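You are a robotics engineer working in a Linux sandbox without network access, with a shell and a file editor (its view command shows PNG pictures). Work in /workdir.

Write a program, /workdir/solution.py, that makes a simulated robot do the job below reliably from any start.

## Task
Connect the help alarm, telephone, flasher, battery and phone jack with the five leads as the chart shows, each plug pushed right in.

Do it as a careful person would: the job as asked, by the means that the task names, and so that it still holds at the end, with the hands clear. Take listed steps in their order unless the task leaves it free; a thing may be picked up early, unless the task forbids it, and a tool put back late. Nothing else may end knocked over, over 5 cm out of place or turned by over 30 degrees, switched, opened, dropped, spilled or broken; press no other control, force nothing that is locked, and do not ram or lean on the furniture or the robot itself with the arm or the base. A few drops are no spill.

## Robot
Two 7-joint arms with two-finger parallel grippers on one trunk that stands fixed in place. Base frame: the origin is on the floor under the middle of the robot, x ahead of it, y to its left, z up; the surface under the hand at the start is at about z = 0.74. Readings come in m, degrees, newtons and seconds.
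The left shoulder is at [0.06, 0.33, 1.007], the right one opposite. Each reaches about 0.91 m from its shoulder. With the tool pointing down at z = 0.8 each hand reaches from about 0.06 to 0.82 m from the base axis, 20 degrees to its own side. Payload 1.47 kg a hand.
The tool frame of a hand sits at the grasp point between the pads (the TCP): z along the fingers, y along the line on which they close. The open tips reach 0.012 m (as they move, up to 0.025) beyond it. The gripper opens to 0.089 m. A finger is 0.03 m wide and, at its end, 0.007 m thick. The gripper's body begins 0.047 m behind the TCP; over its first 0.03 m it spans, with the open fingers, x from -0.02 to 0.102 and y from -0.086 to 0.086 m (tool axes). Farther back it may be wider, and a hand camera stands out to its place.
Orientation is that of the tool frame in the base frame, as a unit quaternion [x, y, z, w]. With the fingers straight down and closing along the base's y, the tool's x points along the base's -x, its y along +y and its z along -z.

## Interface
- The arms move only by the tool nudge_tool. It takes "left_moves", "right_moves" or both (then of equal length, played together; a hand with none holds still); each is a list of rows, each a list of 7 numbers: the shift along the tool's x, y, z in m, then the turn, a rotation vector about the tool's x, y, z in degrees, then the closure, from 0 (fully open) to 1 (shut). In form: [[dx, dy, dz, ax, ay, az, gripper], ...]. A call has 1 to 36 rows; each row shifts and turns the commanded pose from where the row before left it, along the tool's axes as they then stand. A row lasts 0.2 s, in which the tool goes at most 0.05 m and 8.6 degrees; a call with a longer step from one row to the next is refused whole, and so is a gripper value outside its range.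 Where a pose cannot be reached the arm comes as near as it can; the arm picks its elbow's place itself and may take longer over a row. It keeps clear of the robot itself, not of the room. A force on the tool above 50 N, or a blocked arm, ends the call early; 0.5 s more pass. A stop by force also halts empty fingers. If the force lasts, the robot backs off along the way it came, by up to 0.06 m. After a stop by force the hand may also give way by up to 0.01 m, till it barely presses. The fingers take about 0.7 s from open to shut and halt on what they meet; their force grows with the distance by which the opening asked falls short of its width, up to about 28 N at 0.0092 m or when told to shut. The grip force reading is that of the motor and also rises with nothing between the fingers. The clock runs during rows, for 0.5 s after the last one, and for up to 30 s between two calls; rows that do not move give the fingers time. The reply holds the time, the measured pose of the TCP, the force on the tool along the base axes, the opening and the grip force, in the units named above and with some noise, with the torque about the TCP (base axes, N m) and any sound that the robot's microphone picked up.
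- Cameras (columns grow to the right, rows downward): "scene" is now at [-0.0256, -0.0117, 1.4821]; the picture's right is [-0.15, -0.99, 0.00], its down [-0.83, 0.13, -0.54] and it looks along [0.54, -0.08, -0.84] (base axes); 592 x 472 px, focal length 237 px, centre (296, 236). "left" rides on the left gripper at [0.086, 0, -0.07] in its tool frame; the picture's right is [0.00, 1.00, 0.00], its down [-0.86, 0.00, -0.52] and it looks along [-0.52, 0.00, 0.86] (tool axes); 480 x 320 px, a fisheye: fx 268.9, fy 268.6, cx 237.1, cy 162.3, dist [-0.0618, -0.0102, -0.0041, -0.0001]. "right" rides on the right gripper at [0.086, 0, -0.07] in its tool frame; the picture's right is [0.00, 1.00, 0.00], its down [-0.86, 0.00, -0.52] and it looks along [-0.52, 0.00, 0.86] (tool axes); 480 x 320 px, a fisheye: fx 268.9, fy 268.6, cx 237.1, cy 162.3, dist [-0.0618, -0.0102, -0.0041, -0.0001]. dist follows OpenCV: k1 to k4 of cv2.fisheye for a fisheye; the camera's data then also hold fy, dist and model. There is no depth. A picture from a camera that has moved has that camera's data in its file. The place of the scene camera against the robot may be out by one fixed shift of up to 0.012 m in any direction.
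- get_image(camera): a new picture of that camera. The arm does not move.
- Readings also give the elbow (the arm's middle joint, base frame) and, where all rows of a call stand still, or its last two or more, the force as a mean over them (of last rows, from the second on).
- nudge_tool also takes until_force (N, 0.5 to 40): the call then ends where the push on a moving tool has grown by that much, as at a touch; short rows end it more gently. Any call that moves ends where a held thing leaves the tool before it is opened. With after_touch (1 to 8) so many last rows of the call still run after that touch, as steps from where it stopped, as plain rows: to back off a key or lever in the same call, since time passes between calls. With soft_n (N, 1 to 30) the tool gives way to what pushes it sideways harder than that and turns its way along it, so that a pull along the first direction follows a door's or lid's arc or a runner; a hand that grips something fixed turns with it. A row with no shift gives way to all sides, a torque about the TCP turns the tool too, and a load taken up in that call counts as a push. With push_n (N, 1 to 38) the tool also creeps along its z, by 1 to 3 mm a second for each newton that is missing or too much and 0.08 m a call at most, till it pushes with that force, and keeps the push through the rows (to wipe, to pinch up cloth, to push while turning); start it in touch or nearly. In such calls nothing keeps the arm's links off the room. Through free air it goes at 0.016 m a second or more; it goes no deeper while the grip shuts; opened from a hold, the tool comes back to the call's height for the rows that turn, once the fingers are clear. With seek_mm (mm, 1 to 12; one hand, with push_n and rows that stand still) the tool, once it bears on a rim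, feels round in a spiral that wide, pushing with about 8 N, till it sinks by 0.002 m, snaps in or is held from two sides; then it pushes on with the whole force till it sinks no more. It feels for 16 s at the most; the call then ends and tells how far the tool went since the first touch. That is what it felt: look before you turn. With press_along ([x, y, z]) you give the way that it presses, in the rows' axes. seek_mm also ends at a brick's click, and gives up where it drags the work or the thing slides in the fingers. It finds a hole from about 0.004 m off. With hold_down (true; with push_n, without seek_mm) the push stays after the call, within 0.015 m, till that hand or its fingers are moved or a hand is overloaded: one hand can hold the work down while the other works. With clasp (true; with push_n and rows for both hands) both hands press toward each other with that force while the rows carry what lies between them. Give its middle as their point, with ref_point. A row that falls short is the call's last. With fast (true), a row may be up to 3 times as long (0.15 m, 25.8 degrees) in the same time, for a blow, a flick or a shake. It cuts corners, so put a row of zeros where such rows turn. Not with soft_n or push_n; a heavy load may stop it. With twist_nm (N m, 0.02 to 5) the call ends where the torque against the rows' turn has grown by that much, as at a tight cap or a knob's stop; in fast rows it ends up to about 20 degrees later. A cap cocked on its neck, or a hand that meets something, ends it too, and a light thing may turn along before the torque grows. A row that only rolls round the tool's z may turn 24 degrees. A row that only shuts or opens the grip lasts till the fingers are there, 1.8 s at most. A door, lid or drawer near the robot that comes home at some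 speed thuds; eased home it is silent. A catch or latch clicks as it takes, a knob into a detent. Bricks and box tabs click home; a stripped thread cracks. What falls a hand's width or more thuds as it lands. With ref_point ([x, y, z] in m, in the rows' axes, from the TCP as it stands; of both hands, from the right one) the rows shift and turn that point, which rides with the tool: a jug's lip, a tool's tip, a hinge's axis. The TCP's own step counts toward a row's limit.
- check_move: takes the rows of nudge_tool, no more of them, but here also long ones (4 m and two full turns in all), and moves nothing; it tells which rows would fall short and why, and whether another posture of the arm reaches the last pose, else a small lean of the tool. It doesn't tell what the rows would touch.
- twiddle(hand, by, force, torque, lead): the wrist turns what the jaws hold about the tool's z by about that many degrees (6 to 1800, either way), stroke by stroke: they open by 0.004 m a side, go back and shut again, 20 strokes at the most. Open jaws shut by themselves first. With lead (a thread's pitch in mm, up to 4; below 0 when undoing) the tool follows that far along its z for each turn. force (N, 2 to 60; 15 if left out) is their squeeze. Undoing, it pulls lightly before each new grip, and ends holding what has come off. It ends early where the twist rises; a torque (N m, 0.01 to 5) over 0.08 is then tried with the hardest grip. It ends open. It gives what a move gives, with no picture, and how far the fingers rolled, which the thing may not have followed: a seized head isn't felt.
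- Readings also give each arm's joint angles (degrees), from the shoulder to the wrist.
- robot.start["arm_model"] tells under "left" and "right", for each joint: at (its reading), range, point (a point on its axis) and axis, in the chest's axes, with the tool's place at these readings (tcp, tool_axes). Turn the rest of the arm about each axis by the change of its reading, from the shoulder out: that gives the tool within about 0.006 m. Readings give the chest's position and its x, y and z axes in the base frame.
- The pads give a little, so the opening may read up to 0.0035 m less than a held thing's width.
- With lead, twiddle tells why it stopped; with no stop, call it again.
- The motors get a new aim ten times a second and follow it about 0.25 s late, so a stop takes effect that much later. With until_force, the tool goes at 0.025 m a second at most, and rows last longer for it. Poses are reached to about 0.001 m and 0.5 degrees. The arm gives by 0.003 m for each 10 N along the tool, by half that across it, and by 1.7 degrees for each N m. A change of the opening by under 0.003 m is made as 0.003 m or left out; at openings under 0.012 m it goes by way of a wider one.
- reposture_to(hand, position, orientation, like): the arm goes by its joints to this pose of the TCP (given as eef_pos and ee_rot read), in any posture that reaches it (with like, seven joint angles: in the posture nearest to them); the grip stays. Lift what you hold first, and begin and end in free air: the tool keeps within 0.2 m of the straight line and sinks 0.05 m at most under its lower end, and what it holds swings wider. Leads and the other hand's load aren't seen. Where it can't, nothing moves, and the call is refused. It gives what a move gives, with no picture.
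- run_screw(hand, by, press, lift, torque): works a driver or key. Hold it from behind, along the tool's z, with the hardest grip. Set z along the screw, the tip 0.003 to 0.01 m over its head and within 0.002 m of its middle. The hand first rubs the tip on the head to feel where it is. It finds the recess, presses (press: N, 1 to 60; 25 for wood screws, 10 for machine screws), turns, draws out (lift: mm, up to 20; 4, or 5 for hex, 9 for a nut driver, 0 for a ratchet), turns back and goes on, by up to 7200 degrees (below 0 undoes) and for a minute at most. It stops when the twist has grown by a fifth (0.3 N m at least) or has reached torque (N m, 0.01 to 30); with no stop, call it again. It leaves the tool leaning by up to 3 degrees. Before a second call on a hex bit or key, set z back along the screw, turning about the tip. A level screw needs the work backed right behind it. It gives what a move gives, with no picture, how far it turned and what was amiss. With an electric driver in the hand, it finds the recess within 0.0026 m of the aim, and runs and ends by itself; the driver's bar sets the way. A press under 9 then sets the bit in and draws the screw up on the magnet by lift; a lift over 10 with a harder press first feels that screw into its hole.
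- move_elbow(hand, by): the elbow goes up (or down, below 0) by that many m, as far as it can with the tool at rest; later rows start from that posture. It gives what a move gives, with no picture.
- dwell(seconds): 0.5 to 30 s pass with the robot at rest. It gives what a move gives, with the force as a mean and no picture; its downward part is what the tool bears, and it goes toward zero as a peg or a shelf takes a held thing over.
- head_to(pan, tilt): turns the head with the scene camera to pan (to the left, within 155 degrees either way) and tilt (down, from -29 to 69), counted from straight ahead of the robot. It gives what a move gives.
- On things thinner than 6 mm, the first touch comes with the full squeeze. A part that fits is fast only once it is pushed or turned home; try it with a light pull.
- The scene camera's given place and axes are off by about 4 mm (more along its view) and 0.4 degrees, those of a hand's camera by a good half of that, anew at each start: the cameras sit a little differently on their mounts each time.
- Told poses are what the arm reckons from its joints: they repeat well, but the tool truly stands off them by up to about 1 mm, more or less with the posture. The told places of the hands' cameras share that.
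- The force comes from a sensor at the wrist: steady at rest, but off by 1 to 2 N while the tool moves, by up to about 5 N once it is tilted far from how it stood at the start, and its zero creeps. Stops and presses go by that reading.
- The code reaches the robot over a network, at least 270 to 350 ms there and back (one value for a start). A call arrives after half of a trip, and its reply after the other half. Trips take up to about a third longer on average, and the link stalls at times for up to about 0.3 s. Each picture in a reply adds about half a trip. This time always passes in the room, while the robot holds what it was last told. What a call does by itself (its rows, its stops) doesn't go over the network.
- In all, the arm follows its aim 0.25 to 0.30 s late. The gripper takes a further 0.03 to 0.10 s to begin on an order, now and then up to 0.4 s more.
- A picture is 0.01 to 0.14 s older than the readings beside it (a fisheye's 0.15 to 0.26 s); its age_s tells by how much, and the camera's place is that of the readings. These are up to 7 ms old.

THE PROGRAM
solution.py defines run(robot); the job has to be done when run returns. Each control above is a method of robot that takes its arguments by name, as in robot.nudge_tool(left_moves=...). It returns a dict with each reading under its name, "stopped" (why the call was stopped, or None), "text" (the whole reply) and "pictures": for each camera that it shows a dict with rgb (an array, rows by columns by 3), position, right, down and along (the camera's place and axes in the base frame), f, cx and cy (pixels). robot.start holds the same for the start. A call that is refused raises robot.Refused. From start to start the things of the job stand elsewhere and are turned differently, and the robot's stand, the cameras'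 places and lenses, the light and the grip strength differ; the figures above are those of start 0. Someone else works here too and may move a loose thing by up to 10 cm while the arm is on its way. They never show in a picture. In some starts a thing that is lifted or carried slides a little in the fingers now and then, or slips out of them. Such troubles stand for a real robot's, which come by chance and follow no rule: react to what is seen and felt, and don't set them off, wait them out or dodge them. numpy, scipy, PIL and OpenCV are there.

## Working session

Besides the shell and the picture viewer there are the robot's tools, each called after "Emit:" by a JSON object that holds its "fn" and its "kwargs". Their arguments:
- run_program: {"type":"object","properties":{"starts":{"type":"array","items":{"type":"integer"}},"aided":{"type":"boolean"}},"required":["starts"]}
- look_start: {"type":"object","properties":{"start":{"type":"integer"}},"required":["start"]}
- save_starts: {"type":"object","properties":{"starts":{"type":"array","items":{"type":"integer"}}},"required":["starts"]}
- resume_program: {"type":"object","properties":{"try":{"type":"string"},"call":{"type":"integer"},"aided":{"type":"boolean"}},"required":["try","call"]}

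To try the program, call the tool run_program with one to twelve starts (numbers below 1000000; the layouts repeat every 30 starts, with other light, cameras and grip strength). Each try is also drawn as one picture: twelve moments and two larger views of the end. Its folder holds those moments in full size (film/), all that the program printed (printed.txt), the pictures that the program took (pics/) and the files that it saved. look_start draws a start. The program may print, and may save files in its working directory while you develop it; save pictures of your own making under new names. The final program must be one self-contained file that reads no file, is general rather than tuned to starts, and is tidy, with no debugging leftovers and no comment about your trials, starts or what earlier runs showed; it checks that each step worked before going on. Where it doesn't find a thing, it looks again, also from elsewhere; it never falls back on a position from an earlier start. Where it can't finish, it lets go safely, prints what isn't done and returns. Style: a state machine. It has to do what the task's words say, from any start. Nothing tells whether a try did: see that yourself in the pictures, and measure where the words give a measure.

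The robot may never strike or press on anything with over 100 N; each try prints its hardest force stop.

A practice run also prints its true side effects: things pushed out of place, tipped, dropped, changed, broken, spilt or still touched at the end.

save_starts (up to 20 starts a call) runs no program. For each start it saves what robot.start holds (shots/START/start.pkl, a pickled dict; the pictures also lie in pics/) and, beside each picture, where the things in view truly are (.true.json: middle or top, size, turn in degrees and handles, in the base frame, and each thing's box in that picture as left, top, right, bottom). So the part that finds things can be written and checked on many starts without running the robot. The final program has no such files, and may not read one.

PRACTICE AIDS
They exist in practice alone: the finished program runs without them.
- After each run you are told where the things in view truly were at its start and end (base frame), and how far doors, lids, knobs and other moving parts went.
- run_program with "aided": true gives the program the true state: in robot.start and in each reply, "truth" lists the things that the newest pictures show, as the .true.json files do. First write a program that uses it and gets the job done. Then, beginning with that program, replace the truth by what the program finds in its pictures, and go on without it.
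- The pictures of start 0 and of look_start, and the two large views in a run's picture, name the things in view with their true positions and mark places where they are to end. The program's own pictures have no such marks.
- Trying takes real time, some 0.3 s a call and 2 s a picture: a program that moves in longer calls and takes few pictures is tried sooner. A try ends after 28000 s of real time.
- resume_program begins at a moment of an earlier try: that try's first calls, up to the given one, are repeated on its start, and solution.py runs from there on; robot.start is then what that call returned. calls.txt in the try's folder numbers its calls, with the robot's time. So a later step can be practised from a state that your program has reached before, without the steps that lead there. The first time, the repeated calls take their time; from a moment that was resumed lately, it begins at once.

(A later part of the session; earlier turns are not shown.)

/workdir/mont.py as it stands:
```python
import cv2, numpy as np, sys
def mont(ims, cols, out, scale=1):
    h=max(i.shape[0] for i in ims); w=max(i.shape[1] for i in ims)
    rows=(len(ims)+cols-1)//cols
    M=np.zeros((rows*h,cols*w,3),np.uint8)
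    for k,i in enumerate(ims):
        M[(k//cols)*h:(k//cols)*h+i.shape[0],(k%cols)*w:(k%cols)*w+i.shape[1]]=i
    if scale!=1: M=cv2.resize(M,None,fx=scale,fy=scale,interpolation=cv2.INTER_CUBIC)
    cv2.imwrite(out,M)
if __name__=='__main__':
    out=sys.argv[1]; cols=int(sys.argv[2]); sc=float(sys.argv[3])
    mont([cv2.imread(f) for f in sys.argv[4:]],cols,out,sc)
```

Emit:
{"fn": "run_program", "kwargs": {"starts": [0], "aided": true}}

```text
start 0: the program ran to its end; ended at 45 s after 37 calls; force stops 0; side effects: none; picture: runs/004_start0/film.png
truly, at the start (base frame, m): grey lead middle [0.36, 0.093, 0.744]; grey plug middle [0.466, 0.172, 0.746], turned -75.0 degrees; grey plug middle [0.491, 0.075, 0.746], turned -75.0 degrees; blue lead middle [0.322, 0.147, 0.743]; blue plug middle [0.436, 0.214, 0.746], turned -82.0 degrees; blue plug middle [0.45, 0.115, 0.746], turned -82.0 degrees; yellow lead middle [0.4, -0.333, 0.743]; yellow plug middle [0.532, -0.319, 0.746], turned -106.0 degrees; yellow plug middle [0.504, -0.415, 0.746], turned -106.0 degrees; red lead middle [0.404, -0.056, 0.743]; red plug middle [0.508, 0.024, 0.746], turned -76.0 degrees; red plug middle [0.532, -0.074, 0.746], turned -72.0 degrees; black lead middle [0.379, -0.169, 0.744]; black plug middle [0.438, -0.053, 0.746], turned -52.0 degrees; black plug middle [0.506, -0.131, 0.746], turned -51.0 degrees; big button telephone middle [0.634, 0.197, 0.795], turned -78.0 degrees
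truly, at the end (base frame, m): grey lead middle [0.36, 0.093, 0.744]; grey plug middle [0.466, 0.172, 0.746], turned -75.0 degrees; grey plug middle [0.491, 0.075, 0.746], turned -75.0 degrees; blue lead middle [0.322, 0.147, 0.743]; blue plug middle [0.436, 0.214, 0.746], turned -82.0 degrees; blue plug middle [0.45, 0.115, 0.746], turned -82.0 degrees; yellow lead middle [0.4, -0.333, 0.743]; red lead middle [0.404, -0.056, 0.743]; red plug middle [0.508, 0.024, 0.746], turned -76.0 degrees; red plug middle [0.532, -0.074, 0.746], turned -72.0 degrees; black lead middle [0.379, -0.169, 0.744]; black plug middle [0.438, -0.053, 0.746], turned -52.0 degrees; black plug middle [0.506, -0.131, 0.746], turned -51.0 degrees; help alarm unit middle [0.645, -0.03, 0.785], turned -82.0 degrees; backup power pack middle [0.679, -0.208, 0.784], turned -84.0 degrees; big button telephone middle [0.636, 0.176, 0.795], turned -64.0 degrees
 None
nudge_tool real 1.8 pics [] stopped None
  want [0.45  0.115 0.775] got [0.4501, 0.1148, 0.7757] F [0.1, -0.2, 0.5] q [27.6, 12.6, 1.7, 140.4, -18.6, 20.0, -126.0] w 0.0888 t 15.6
dwell real 1.5 pics [] stopped None
[0.4505, 0.1145, 0.7758]
get_image real 0.9 pics ['left'] stopped None
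nudge_tool real 1.5 pics [] stopped None
  want [0.436 0.214 0.775] got [0.4351, 0.2143, 0.7742] F [-0.4, -0.1, 0.5] q [17.6, 5.2, -1.0, 152.3, -16.3, 14.0, -139.6] w 0.0888 t 18.7
dwell real 1.4 pics [] stopped None
[0.4353, 0.2142, 0.7741]
get_image real 0.9 pics ['left'] stopped None
nudge_tool real 1.6 pics [] stopped None
  want [0.4  0.3  0.95] got [0.3989, 0.2997, 0.9501] F [0.0, -0.3, 0.7] q [17.7, -33.5, -11.4, 152.4, -9.9, 50.5, -166.6] w 0.0888 t 22.2
nudge_tool real 2.5 pics [] stopped None
  want [ 0.52 -0.1   0.9 ] got [0.5202, -0.1, 0.9005] F [0.2, 0.5, 0.1] q [65.5, 5.6, -38.1, 128.2, -1.5, 33.0, -162.9] w 0.0888 t 24.6
dwell real 1.5 pics [] stopped None
[0.5201, -0.0999, 0.9004]
get_image real 1.0 pics ['right'] stopped None
nudge_tool real 2.3 pics [] stopped None
  want [ 0.55 -0.08  0.8 ] got [0.55, -0.0801, 0.7988] F [0.5, 0.3, 0.0] q [53.8, 24.7, -25.3, 122.9, 11.1, 21.4, -165.0] w 0.0888 t 27.8
dwell real 1.7 pics [] stopped None
[0.5495, -0.0801, 0.7996]
get_image real 0.9 pics ['right'] stopped None
nudge_tool real 3.4 pics [] stopped None
  want [ 0.57 -0.21  0.8 ] got [0.5706, -0.2086, 0.8001] F [-0.3, 0.2, 0.0] q [19.3, 18.3, -5.5, 129.9, -1.0, 17.0, -171.0] w 0.0888 t 31.9
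dwell real 1.6 pics [] stopped None
[0.5706, -0.2086, 0.8]
get_image real 0.9 pics ['right'] stopped None
nudge_tool real 2.0 pics [] stopped None
  want [ 0.6  -0.34  0.8 ] got [0.5963, -0.3396, 0.7984] F [-6.5, 1.6, -0.6] q [-38.5, 25.3, 35.4, 125.6, -26.8, 21.4, -175.5] w 0.0891 t 35.2
dwell real 1.1 pics [] stopped None
[0.5965, -0.34, 0.7982]
get_image real 0.8 pics ['right'] stopped None
nudge_tool real 2.2 pics [] stopped None
  want [ 0.53  -0.319  0.775] got [0.5342, -0.3202, 0.7765] F [-0.1, 0.2, 0.1] q [-28.8, 18.4, 28.1, 135.2, -31.9, 20.9, -137.6] w 0.0888 t 39.7
dwell real 1.7 pics [] stopped None
[0.5341, -0.32, 0.7765]
get_image real 1.1 pics ['right'] stopped None
nudge_tool real 2.3 pics [] stopped None
  want [ 0.532 -0.074  0.775] got [0.5317, -0.0748, 0.7742] F [0.0, -0.2, -0.1] q [-7.7, 31.0, 36.5, 120.1, -40.3, 30.1, -140.4] w 0.0888 t 43.6
dwell real 0.9 pics [] stopped None
[0.5313, -0.0746, 0.7744]
get_image real 0.9 pics ['right'] stopped None
```

```bash
cd /workdir; head -30 runs/004_start0/printed.txt; ls runs/004_start0/pics/*.png; python3 mont.py v/a.png 2 2 $(ls runs/004_start0/pics/0*left.png | tail -6); python3 mont.py v/b.png 2 2 $(ls runs/004_start0/pics/0*right.png | tail -6)
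```

```text
nudge_tool real 2.7 pics [] stopped None
  want [0.47 0.15 0.9 ] got [0.4698, 0.1497, 0.9007] F [-0.3, -0.1, 0.8] q [28.3, -6.0, -1.6, 139.0, -15.9, 36.3, -129.7] w 0.0888 t 1.9
dwell real 1.6 pics [] stopped None
[0.4697, 0.1496, 0.9003]
get_image real 1.2 pics ['left'] stopped None
nudge_tool real 1.5 pics [] stopped None
  want [0.53  0.175 0.8  ] got [0.5307, 0.1745, 0.8003] F [-0.4, -0.5, 0.6] q [23.8, 14.7, -4.7, 133.8, -19.6, 19.8, -130.8] w 0.0888 t 5.0
dwell real 1.2 pics [] stopped None
[0.5301, 0.1752, 0.7996]
get_image real 1.0 pics ['left'] stopped None
nudge_tool real 1.9 pics [] stopped None
  want [0.52 0.33 0.8 ] got [0.5204, 0.3292, 0.8002] F [-0.4, -0.6, 0.4] q [4.0, 9.1, -4.0, 143.3, -10.1, 13.1, -158.6] w 0.0888 t 8.3
dwell real 1.0 pics [] stopped None
[0.5207, 0.3302, 0.7999]
get_image real 0.9 pics ['left'] stopped None
nudge_tool real 3.3 pics [] stopped None
  want [0.53 0.03 0.8 ] got [0.5283, 0.0299, 0.8001] F [0.2, -0.3, 0.4] q [34.7, 23.9, -0.2, 118.8, -21.9, 27.5, -120.0] w 0.0888 t 12.4
dwell real 1.5 pics [] stopped None
[0.5279, 0.0302, 0.8003]
get_image real 0.8 pics ['left'] stopped None
nudge_tool real 1.8 pics [] stopped None
  want [0.45  0.115 0.775] got [0.4501, 0.1148, 0.7757] F [0.1, -0.2, 0.5] q [27.6, 12.6, 1.7, 140.4, -18.6, 20.0, -126.0] w 0.0888 t 15.6
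dwell real 1.5 pics [] stopped None
[0.4505, 0.1145, 0.7758]
get_image real 0.9 pics ['left'] stopped None
nudge_tool real 1.5 pics [] stopped None
  want [0.436 0.214 0.775] got [0.4351, 0.2143, 0.7742] F [-0.4, -0.1, 0.5] q [17.6, 5.2, -1.0, 152.3, -16.3, 14.0, -139.6] w 0.0888 t 18.7
dwell real 1.4 pics [] stopped None
[0.4353, 0.2142, 0.7741]
get_image real 0.9 pics ['left'] stopped None
runs/004_start0/pics/000_left.png
runs/004_start0/pics/000_right.png
runs/004_start0/pics/000_scene.png
runs/004_start0/pics/003_left.png
runs/004_start0/pics/007_left.png
runs/004_start0/pics/010_left.png
runs/004_start0/pics/014_left.png
runs/004_start0/pics/017_left.png
runs/004_start0/pics/021_left.png
runs/004_start0/pics/026_right.png
runs/004_start0/pics/029_right.png
runs/004_start0/pics/033_right.png
runs/004_start0/pics/036_right.png
runs/004_start0/pics/040_right.png
runs/004_start0/pics/044_right.png
```

View /workdir/v/a.png

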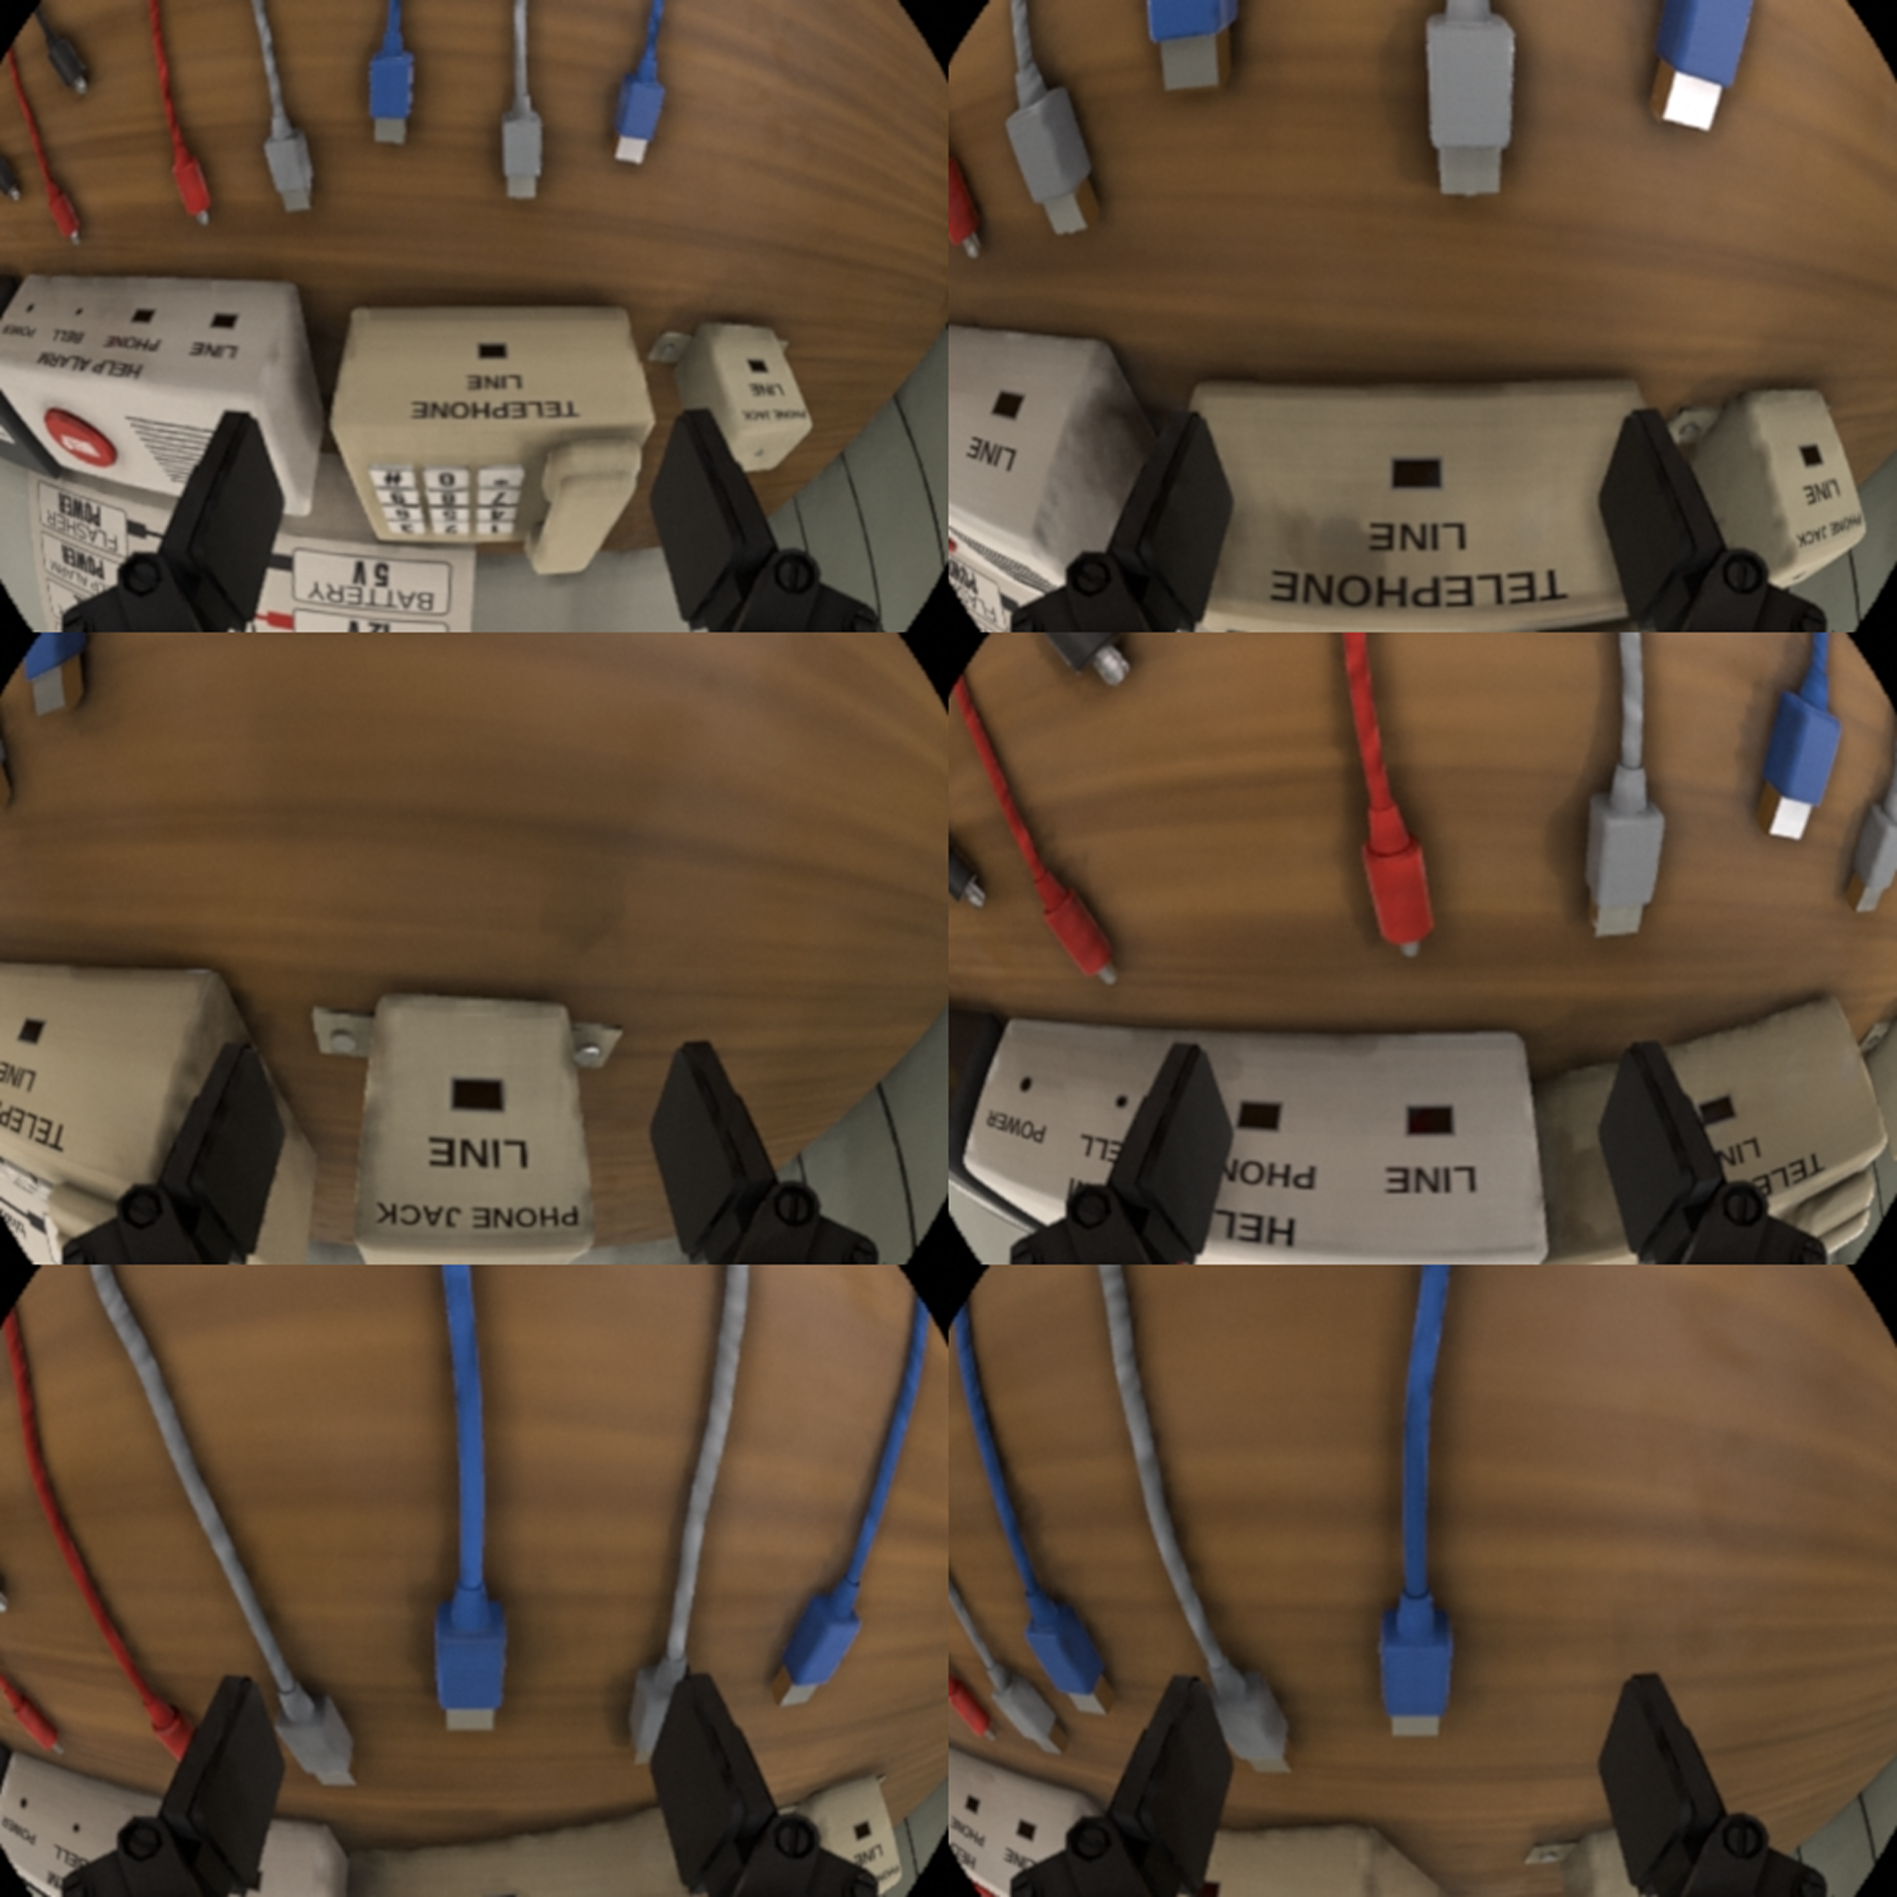

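View /workdir/v/b.png

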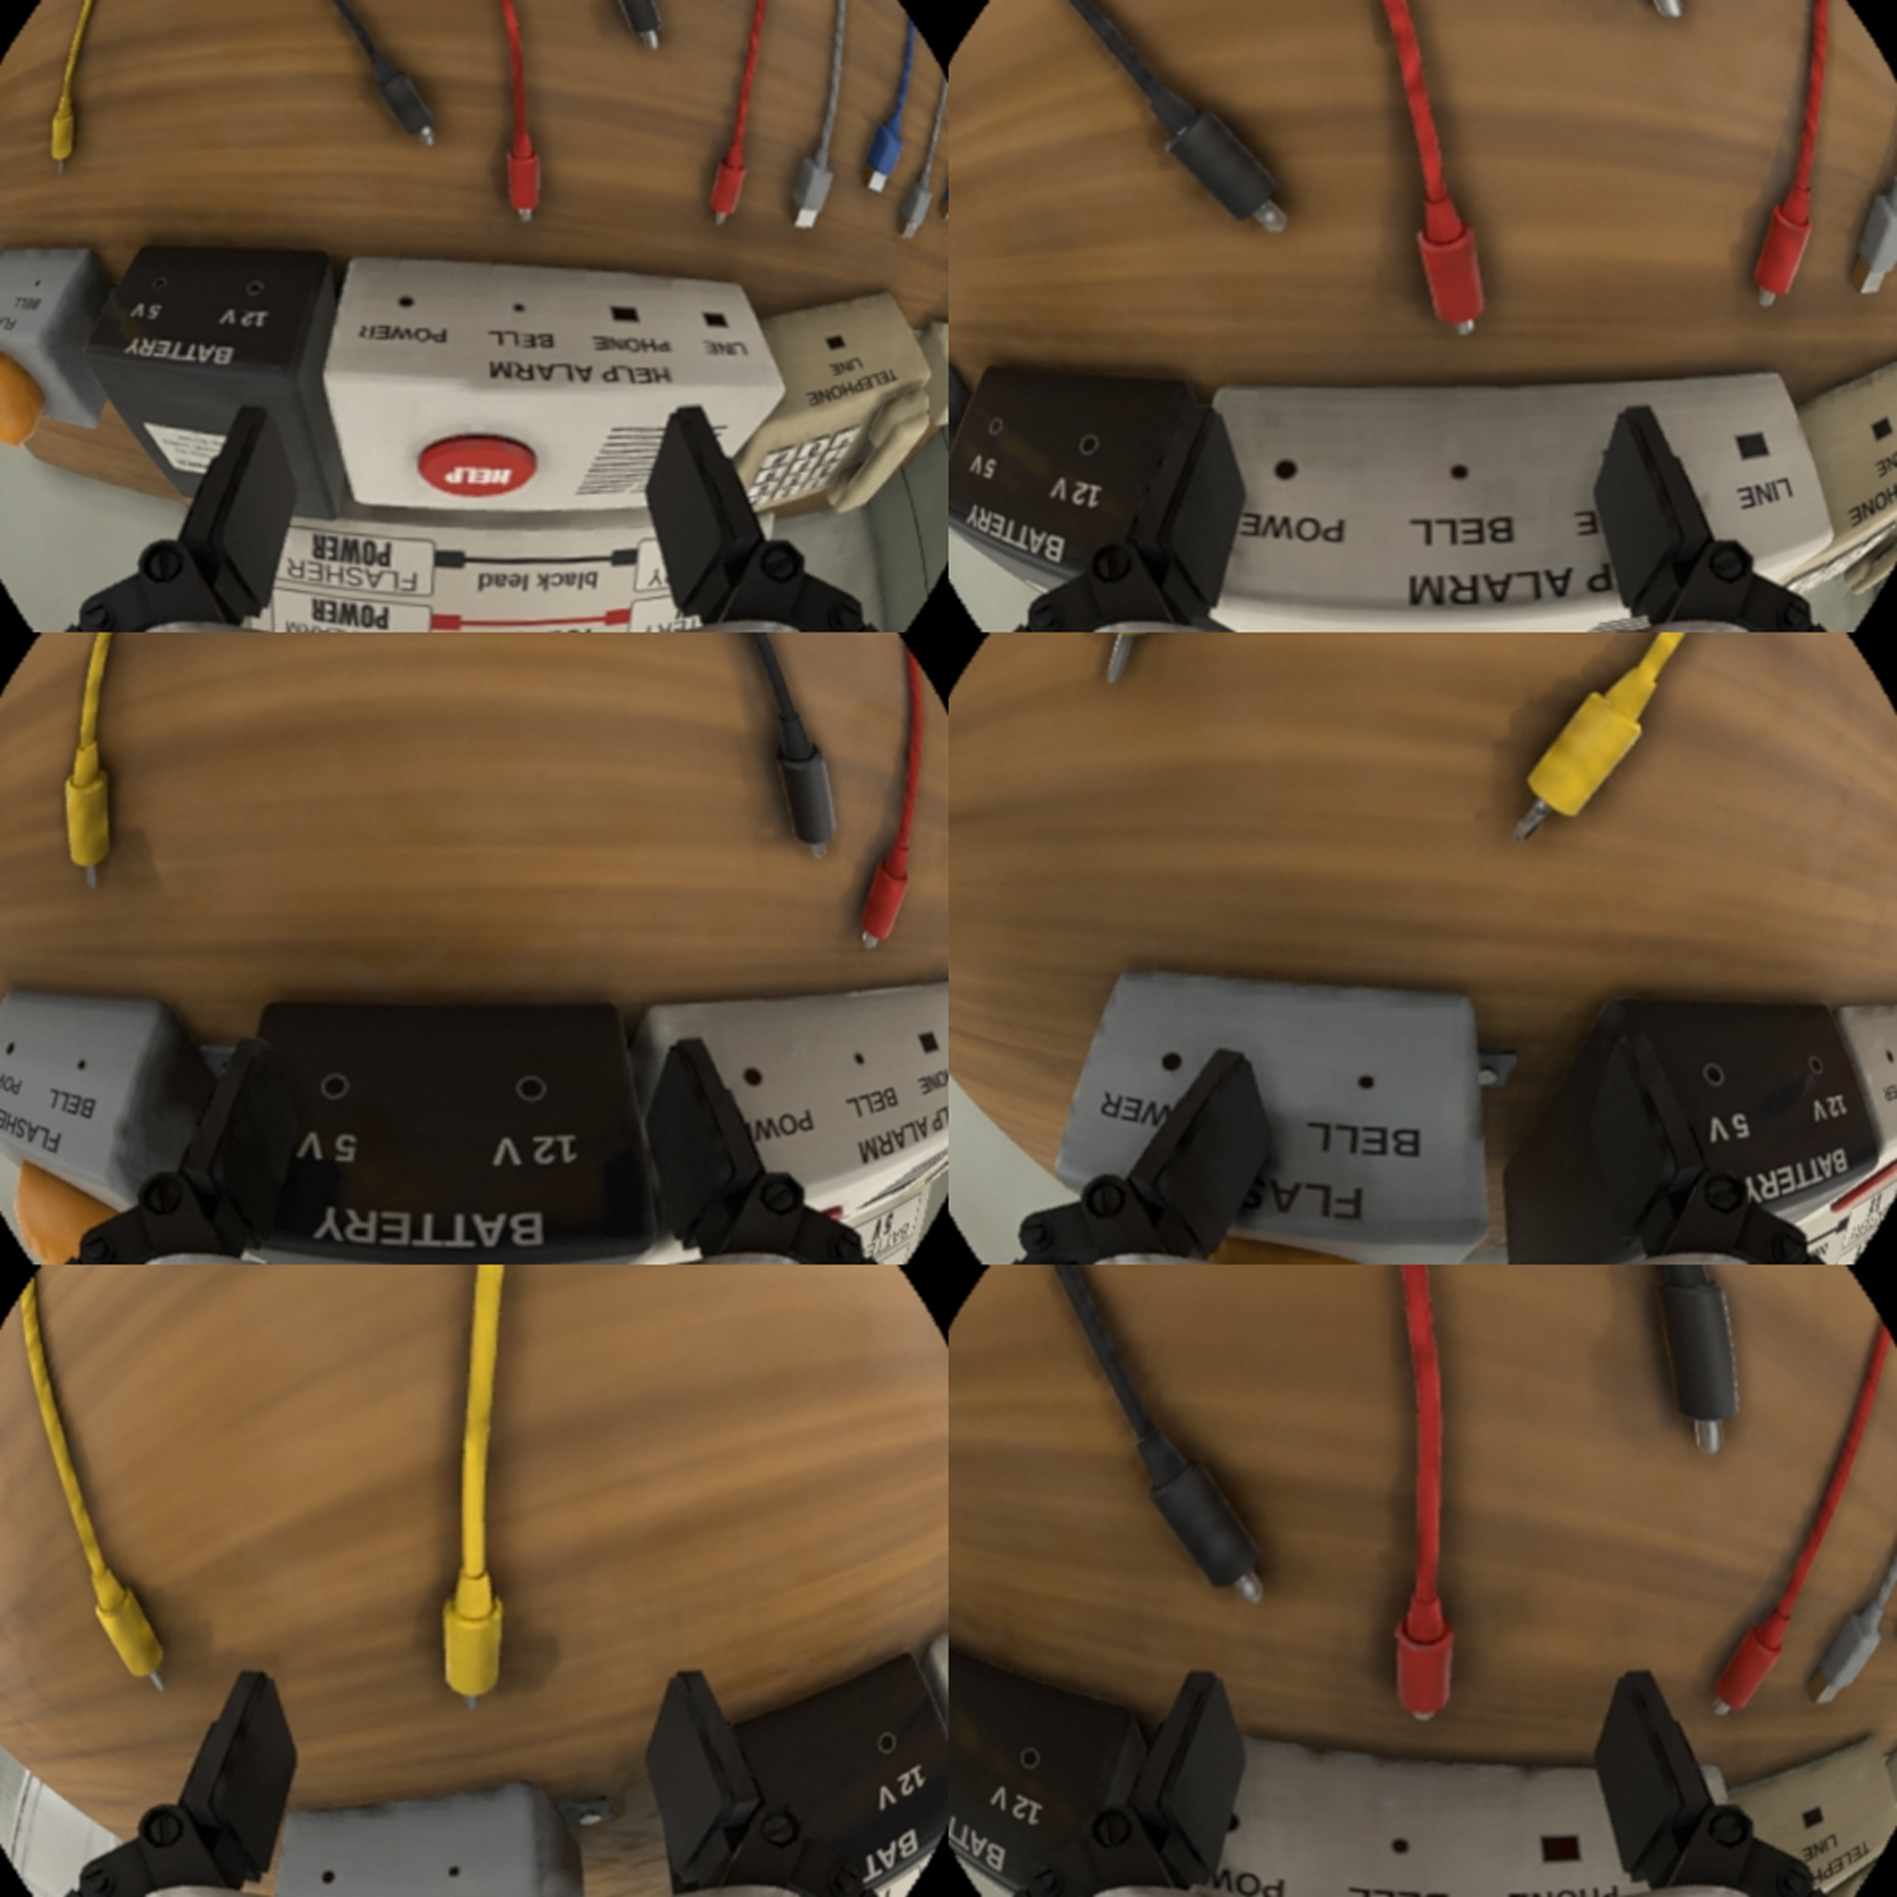

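View /workdir/runs/004_start0/film.png

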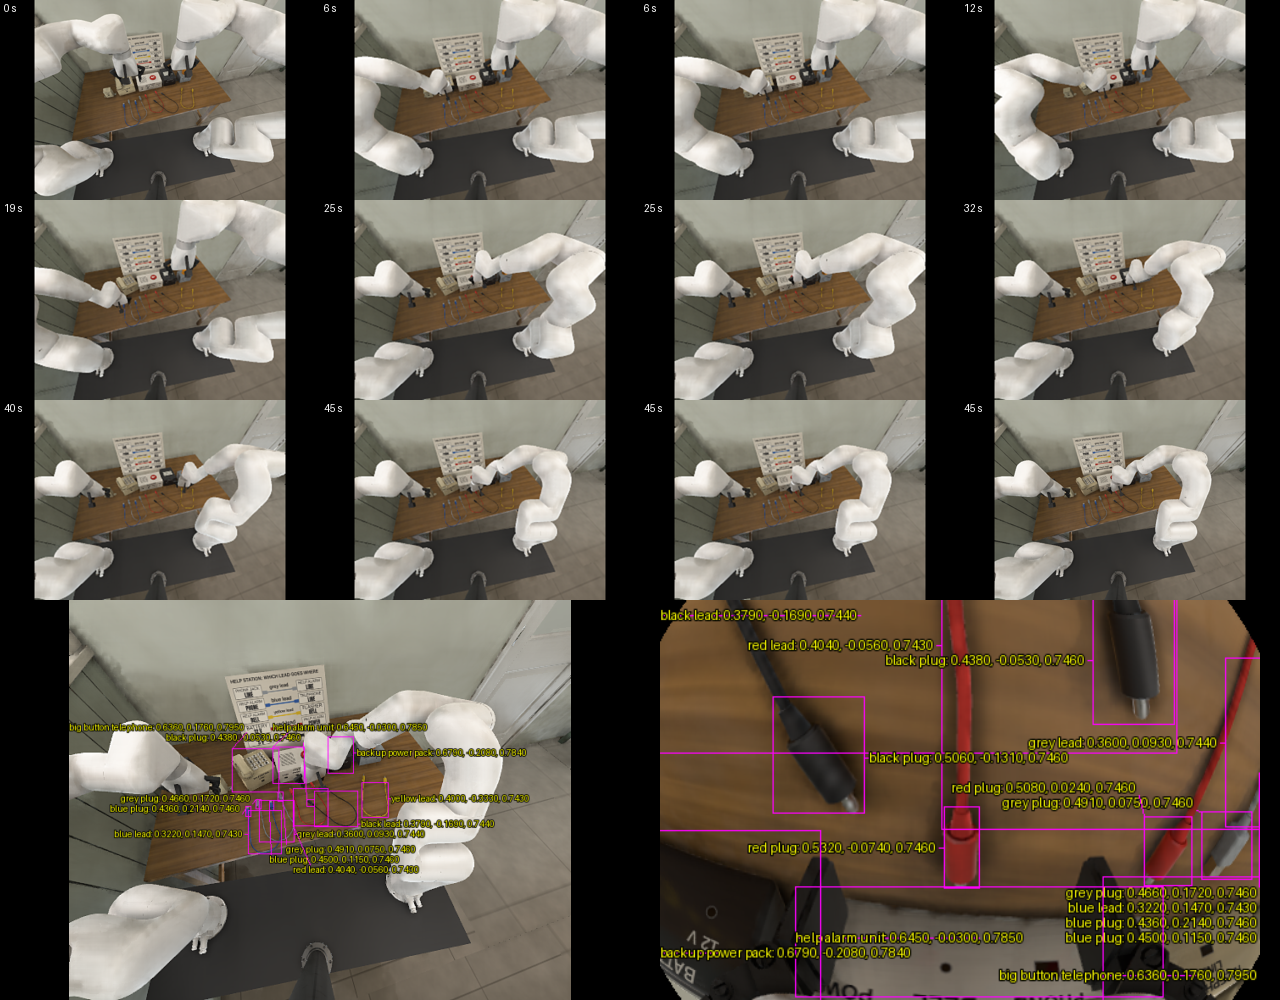

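```bash
cd /workdir; cat > cam.py <<'E'
import numpy as np, cv2, json, pickle
class Cam:
    def __init__(s,d,rgb=None):
        s.d=d; s.p=np.array(d['position'],float)
        R=np.array([d['right'],d['down'],d['along']],float).T
        u,_,vt=np.linalg.svd(R); s.R=u@vt
        s.fx=d['f']; s.fy=d.get('fy',d['f']); s.cx=d['cx']; s.cy=d['cy']; s.k=np.array(d['dist']) if 'dist' in d else None
        s.rgb=d.get('rgb',rgb)
    def proj(s,P):
        c=(np.asarray(P,float)-s.p)@s.R
        if s.k is None: return np.stack([s.cx+s.fx*c[...,0]/c[...,2],s.cy+s.fy*c[...,1]/c[...,2]],-1)
        r=np.hypot(c[...,0],c[...,1])+1e-12; t=np.arctan2(r,c[...,2]); t2=t*t
        td=t*(1+t2*(s.k[0]+t2*(s.k[1]+t2*(s.k[2]+t2*s.k[3]))))
        return np.stack([s.cx+s.fx*td*c[...,0]/r,s.cy+s.fy*td*c[...,1]/r],-1)
    def ray(s,uv):
        uv=np.asarray(uv,float); x=(uv[...,0]-s.cx)/s.fx; y=(uv[...,1]-s.cy)/s.fy
        if s.k is None: c=np.stack([x,y,np.ones_like(x)],-1); c/=np.linalg.norm(c,axis=-1,keepdims=True)
        else:
            td=np.hypot(x,y)+1e-12; t=td.copy()
            for _ in range(12):
                t2=t*t; t=td/(1+t2*(s.k[0]+t2*(s.k[1]+t2*(s.k[2]+t2*s.k[3]))))
            c=np.stack([np.sin(t)*x/td,np.sin(t)*y/td,np.cos(t)],-1)
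        return c@s.R.T
    def onz(s,uv,z):
        d=s.ray(uv); return s.p+d*((z-s.p[2])/d[...,2])[...,None]
    def warp(s,o,a,b,na,nb):
        P=np.asarray(o)+np.arange(na)[None,:,None]*np.asarray(a)+np.arange(nb)[:,None,None]*np.asarray(b)
        uv=s.proj(P).astype(np.float32)
        return cv2.remap(s.rgb,uv[...,0],uv[...,1],cv2.INTER_CUBIC)
def load(f):
    return Cam(json.load(open(f.replace('.png','.json'))),cv2.imread(f)[...,::-1].copy())
def tri(obs):
    A=np.zeros((3,3));b=np.zeros(3)
    for c,uv in obs:
        d=c.ray(uv); M=np.eye(3)-np.outer(d,d); A+=M; b+=M@c.p
    P=np.linalg.solve(A,b); return P,[np.round(c.proj(P)-uv,1) for c,uv in obs]
def save(f,rgb): cv2.imwrite(f,np.ascontiguousarray(rgb[...,::-1]))
E
python3 - <<'E'
from cam import *
from mont import mont
D='runs/004_start0/pics/'
L=[load(D+f'{n:03d}_left.png') for n in (3,7,10,14,17,21)]
R=[load(D+f'{n:03d}_right.png') for n in (26,29,33,36,40,44)]
def px(x,y): return np.array([(x%960+.5)/2-.5,(y%640+.5)/2-.5])
print('tel',tri([(L[0],px(498,355)),(L[1],px(1434,479)),(L[2],px(31,1043))]))
print('jack',tri([(L[0],px(766,370)),(L[1],px(1833,460)),(L[2],px(484,1108)),(L[4],px(872,1852))]))
print('line',tri([(L[3],px(1447,1134)),(L[5],px(1038,1852))]),tri([(R[0],px(723,323)),(R[1],px(1772,451)),(R[2],px(939,1055))]))
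print('phone',tri([(R[0],px(632,318)),(R[5],px(1579,1871))]))
print('bell',tri([(R[0],px(524,311)),(R[1],px(1477,478)),(R[2],px(869,1071)),(R[5],px(1417,1868))]))
print('pow',tri([(R[0],px(411,305)),(R[1],px(1301,475)),(R[2],px(762,1089))]))
print('12',tri([(R[0],px(258,291)),(R[1],px(1102,449)),(R[2],px(537,1101)),(R[3],px(1836,1077))]))
print('5',tri([(R[0],px(161,286)),(R[1],px(1008,430)),(R[2],px(339,1099)),(R[3],px(1735,1087))]))
print('fbell',tri([(R[2],px(82,1078)),(R[3],px(1382,1095)),(R[4],px(459,1894))]))
print('fpow',tri([(R[2],px(10,1061)),(R[3],px(1185,1074)),(R[4],px(332,1899))]))
ims=[]
def top(c,P,yaw,z):
    f=np.array([np.cos(np.radians(yaw)),np.sin(np.radians(yaw)),0]); l=np.array([-f[1],f[0],0]); s=0.0001
    o=np.array([*P,z])-f*350*s+l*150*s
    im=c.warp(o,f*s,-l*s,700,300)[...,::-1].copy()
    for k in range(0,700,50): cv2.line(im,(k,0),(k,20 if k!=350 else 40),(255,255,255))
    for k in range(0,300,50): cv2.line(im,(0,k),(20,k),(255,255,255))
    ims.append(im)
top(L[1],(0.466,0.172),15,0.7495); top(L[0],(0.466,0.172),15,0.753)
top(R[1],(0.506,-0.131),39,0.7465); top(R[3],(0.532,-0.319),-16,0.7465)
mont(ims,2,'v/a.png')
E
```

```text
tel (array([0.56133913, 0.1814959 , 0.77775285]), [array([0.4, 0.8]), array([-0.5,  0.2]), array([-0.1, -1.3])])
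jack (array([0.54344193, 0.33759278, 0.77826548]), [array([0.6, 0.2]), array([-0.5,  0.4]), array([-0.4, -1.3]), array([-0. ,  0.1])])
line (array([0.56761593, 0.03884139, 0.77982776]), [array([0.2, 0.8]), array([-0.1, -0.5])]) (array([0.61086268, 0.07365896, 0.74422648]), [array([-1.3,  9.2]), array([-7. , -4.9]), array([ 6. , -6.2])])
phone (array([ 0.57863155, -0.01079075,  0.77259615]), [array([-0.1,  0. ]), array([ 0.1, -0. ])])
bell (array([ 0.58567576, -0.06256426,  0.77270239]), [array([0.1, 0.5]), array([ 0.3, -0.7]), array([ 0.2, -0.4]), array([-0.8,  0.3])])
pow (array([ 0.59247199, -0.11389824,  0.77276538]), [array([-0.4,  0.4]), array([ 0.2, -0.4]), array([ 0.4, -0.3])])
12 (array([ 0.59860734, -0.18714211,  0.77236033]), [array([-0.5,  0.7]), array([ 0.1, -0.1]), array([ 0.6, -0.4]), array([ 0.1, -0.5])])
5 (array([ 0.60441502, -0.2424992 ,  0.77263647]), [array([-0. ,  0.4]), array([-0.4,  0.3]), array([ 0.6, -0.3]), array([-0.2, -0.9])])
fbell (array([ 0.62147054, -0.34903446,  0.77255918]), [array([-0.3, -0.3]), array([-1. , -0.7]), array([1.3, 0.5])])
fpow (array([ 0.62786231, -0.40488474,  0.77201612]), [array([-0.1, -0.1]), array([-0.8, -1. ]), array([0.8, 0.6])])
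```

View /workdir/v/a.png

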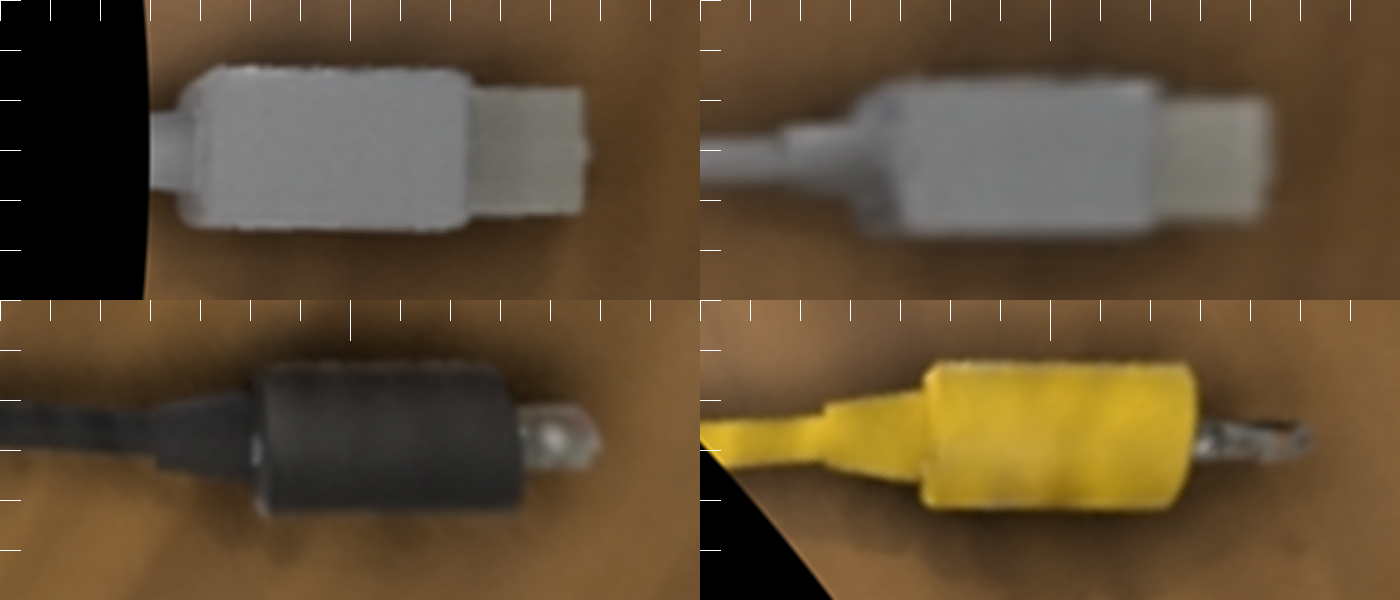

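```bash
cd /workdir; cat > lib.py <<'E'
import numpy as np, pickle, time
from scipy.spatial.transform import Rotation as Rot
np.set_printoptions(suppress=True,precision=4,linewidth=200)
def Rz(d): return Rot.from_euler('z',d,degrees=True).as_matrix()
def tool_R(yaw,pitch):
    t=np.radians(pitch)
    return Rz(yaw)@np.array([[-np.cos(t),0,np.sin(t)],[0,1,0],[-np.sin(t),0,-np.cos(t)]])
def fwd(y): return np.array([np.cos(np.radians(y)),np.sin(np.radians(y)),0])
def lft(y): return fwd(y+90)
UP=np.array([0,0,1.])
class B:
    def __init__(s,robot):
        s.r=robot; s.last=robot.start; s.g={'left':0,'right':0}; s.log=[]
        s.cmd={h:s.pose(h) for h in s.g}
    def pose(s,h):
        return np.array(s.last[h+'_eef_pos']),Rot.from_quat(s.last[h+'_ee_rot']).as_matrix()
    def rows(s,h,p,R,g=None,step=0.04,ang=7,start=None):
        p0,R0=start or s.cmd[h]
        if g is not None: s.g[h]=g
        rv=Rot.from_matrix(R0.T@R).as_rotvec()
        n=int(max(1,np.ceil(np.linalg.norm(p-p0)/step),np.ceil(np.degrees(np.linalg.norm(rv))/ang)))
        out=[]
        for i in range(n):
            Ri=R0@Rot.from_rotvec(rv*i/n).as_matrix()
            out.append([float(x) for x in [*(Ri.T@(p-p0)/n),*np.degrees(rv/n),s.g[h]]])
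        return out
    def call(s,name,**k):
        r=getattr(s.r,name)(**k)
        if 'left_eef_pos' in r: s.last=r
        s.log.append((name,k,r))
        if r.get('stopped'): print('  STOP',r.get('stopped'))
        ex=[l for l in r['text'].split('\n') if not l.startswith(('t:','left_','right_','chest','head','left joints','right joints','taken'))]
        if ex: print('  TEXT',ex)
        return r
    def show(s,h,tag=''):
        r=s.last
        print(len(s.log),tag,'cmd',s.cmd[h][0],'got',r[h+'_eef_pos'],'F',r.get(h+'_mean force',r[h+'_contact_force']),'T',r[h+'_wrist_torque'],'w',r[h+'_width'],r[h+'_finger_force'],'t',r['t'])
    def move(s,h,p,R=None,g=None,step=0.04,still=0,tag='',**k):
        if R is None: R=s.cmd[h][1]
        rows=s.rows(h,np.array(p),R,g,step)+[[0]*6+[s.g[h]]]*still
        r=s.call('nudge_tool',**{h+'_moves':rows},**k)
        s.cmd[h]=s.pose(h) if (r['stopped'] or 'push_n' in k) else (np.array(p,float),R)
        s.show(h,tag)
        return r
    def by(s,h,d,**k): return s.move(h,s.cmd[h][0]+np.array(d),**k)
    def grip(s,h,g): return s.by(h,[0,0,0],g=g,still=2,tag='grip')
    def pic(s,h): return s.call('get_image',camera=h)
    def truth(s,name):
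        for t in s.log[-1][2].get('truth',[]):
            if name in t['name']: print('   ',t['name'],t['centre'],t.get('yaw'),t.get('tilt'))
    def save(s,n='log.pkl'): pickle.dump(s.log,open(n,'wb'))
E
cat lib.py > solution.py; cat >> solution.py <<'E'
def run(robot):
    b=B(robot); h='left'
    b.move(h,[0.40,0.33,0.80],tool_R(0,0))
    for pitch,g in [(0,0),(0,0.4),(0,0.6),(0,0.7),(0,0.8),(0,0.85),(0,1.0),(10,0.85),(10,0.7),(15,0.85)]:
        b.move(h,[0.40,0.33,0.772],tool_R(0,pitch),g=g,still=4,tag=f'{pitch} {g}')
        if pitch==0: b.pic(h)
        b.by(h,[0,0,-0.025],step=0.001,until_force=3,tag='touch')
        b.call('dwell',seconds=0.5); b.show(h)
    b.move(h,[0.40,0.30,0.80],tool_R(12,10),g=1)
    b.move(h,[0.53,0.175,0.80],tool_R(12,10),g=1,still=2)
    b.pic(h)
    for i in range(10):
        b.by(h,fwd(12)*0.003,still=2,tag='tel')
    b.pic(h); b.truth('tele')
    b.move(h,[0.53,0.175,0.80])
    b.move(h,[0.545,-0.035,0.80],tool_R(7,10),still=2)
    for i in range(10):
        b.by(h,fwd(7)*0.003,still=2,tag='alarm')
    b.pic(h); b.truth('alarm')
    b.move(h,[0.45,0.0,0.82])
    b.move(h,[0.40,0.3,0.95],tool_R(0,10))
    h='right'
    b.move(h,[0.57,-0.215,0.80],tool_R(6,10),g=1,still=2)
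    for i in range(10):
        b.by(h,fwd(6)*0.003,still=2,tag='bat')
    b.pic(h); b.truth('pack')
    b.save()
E
```

```text
(no output)
```

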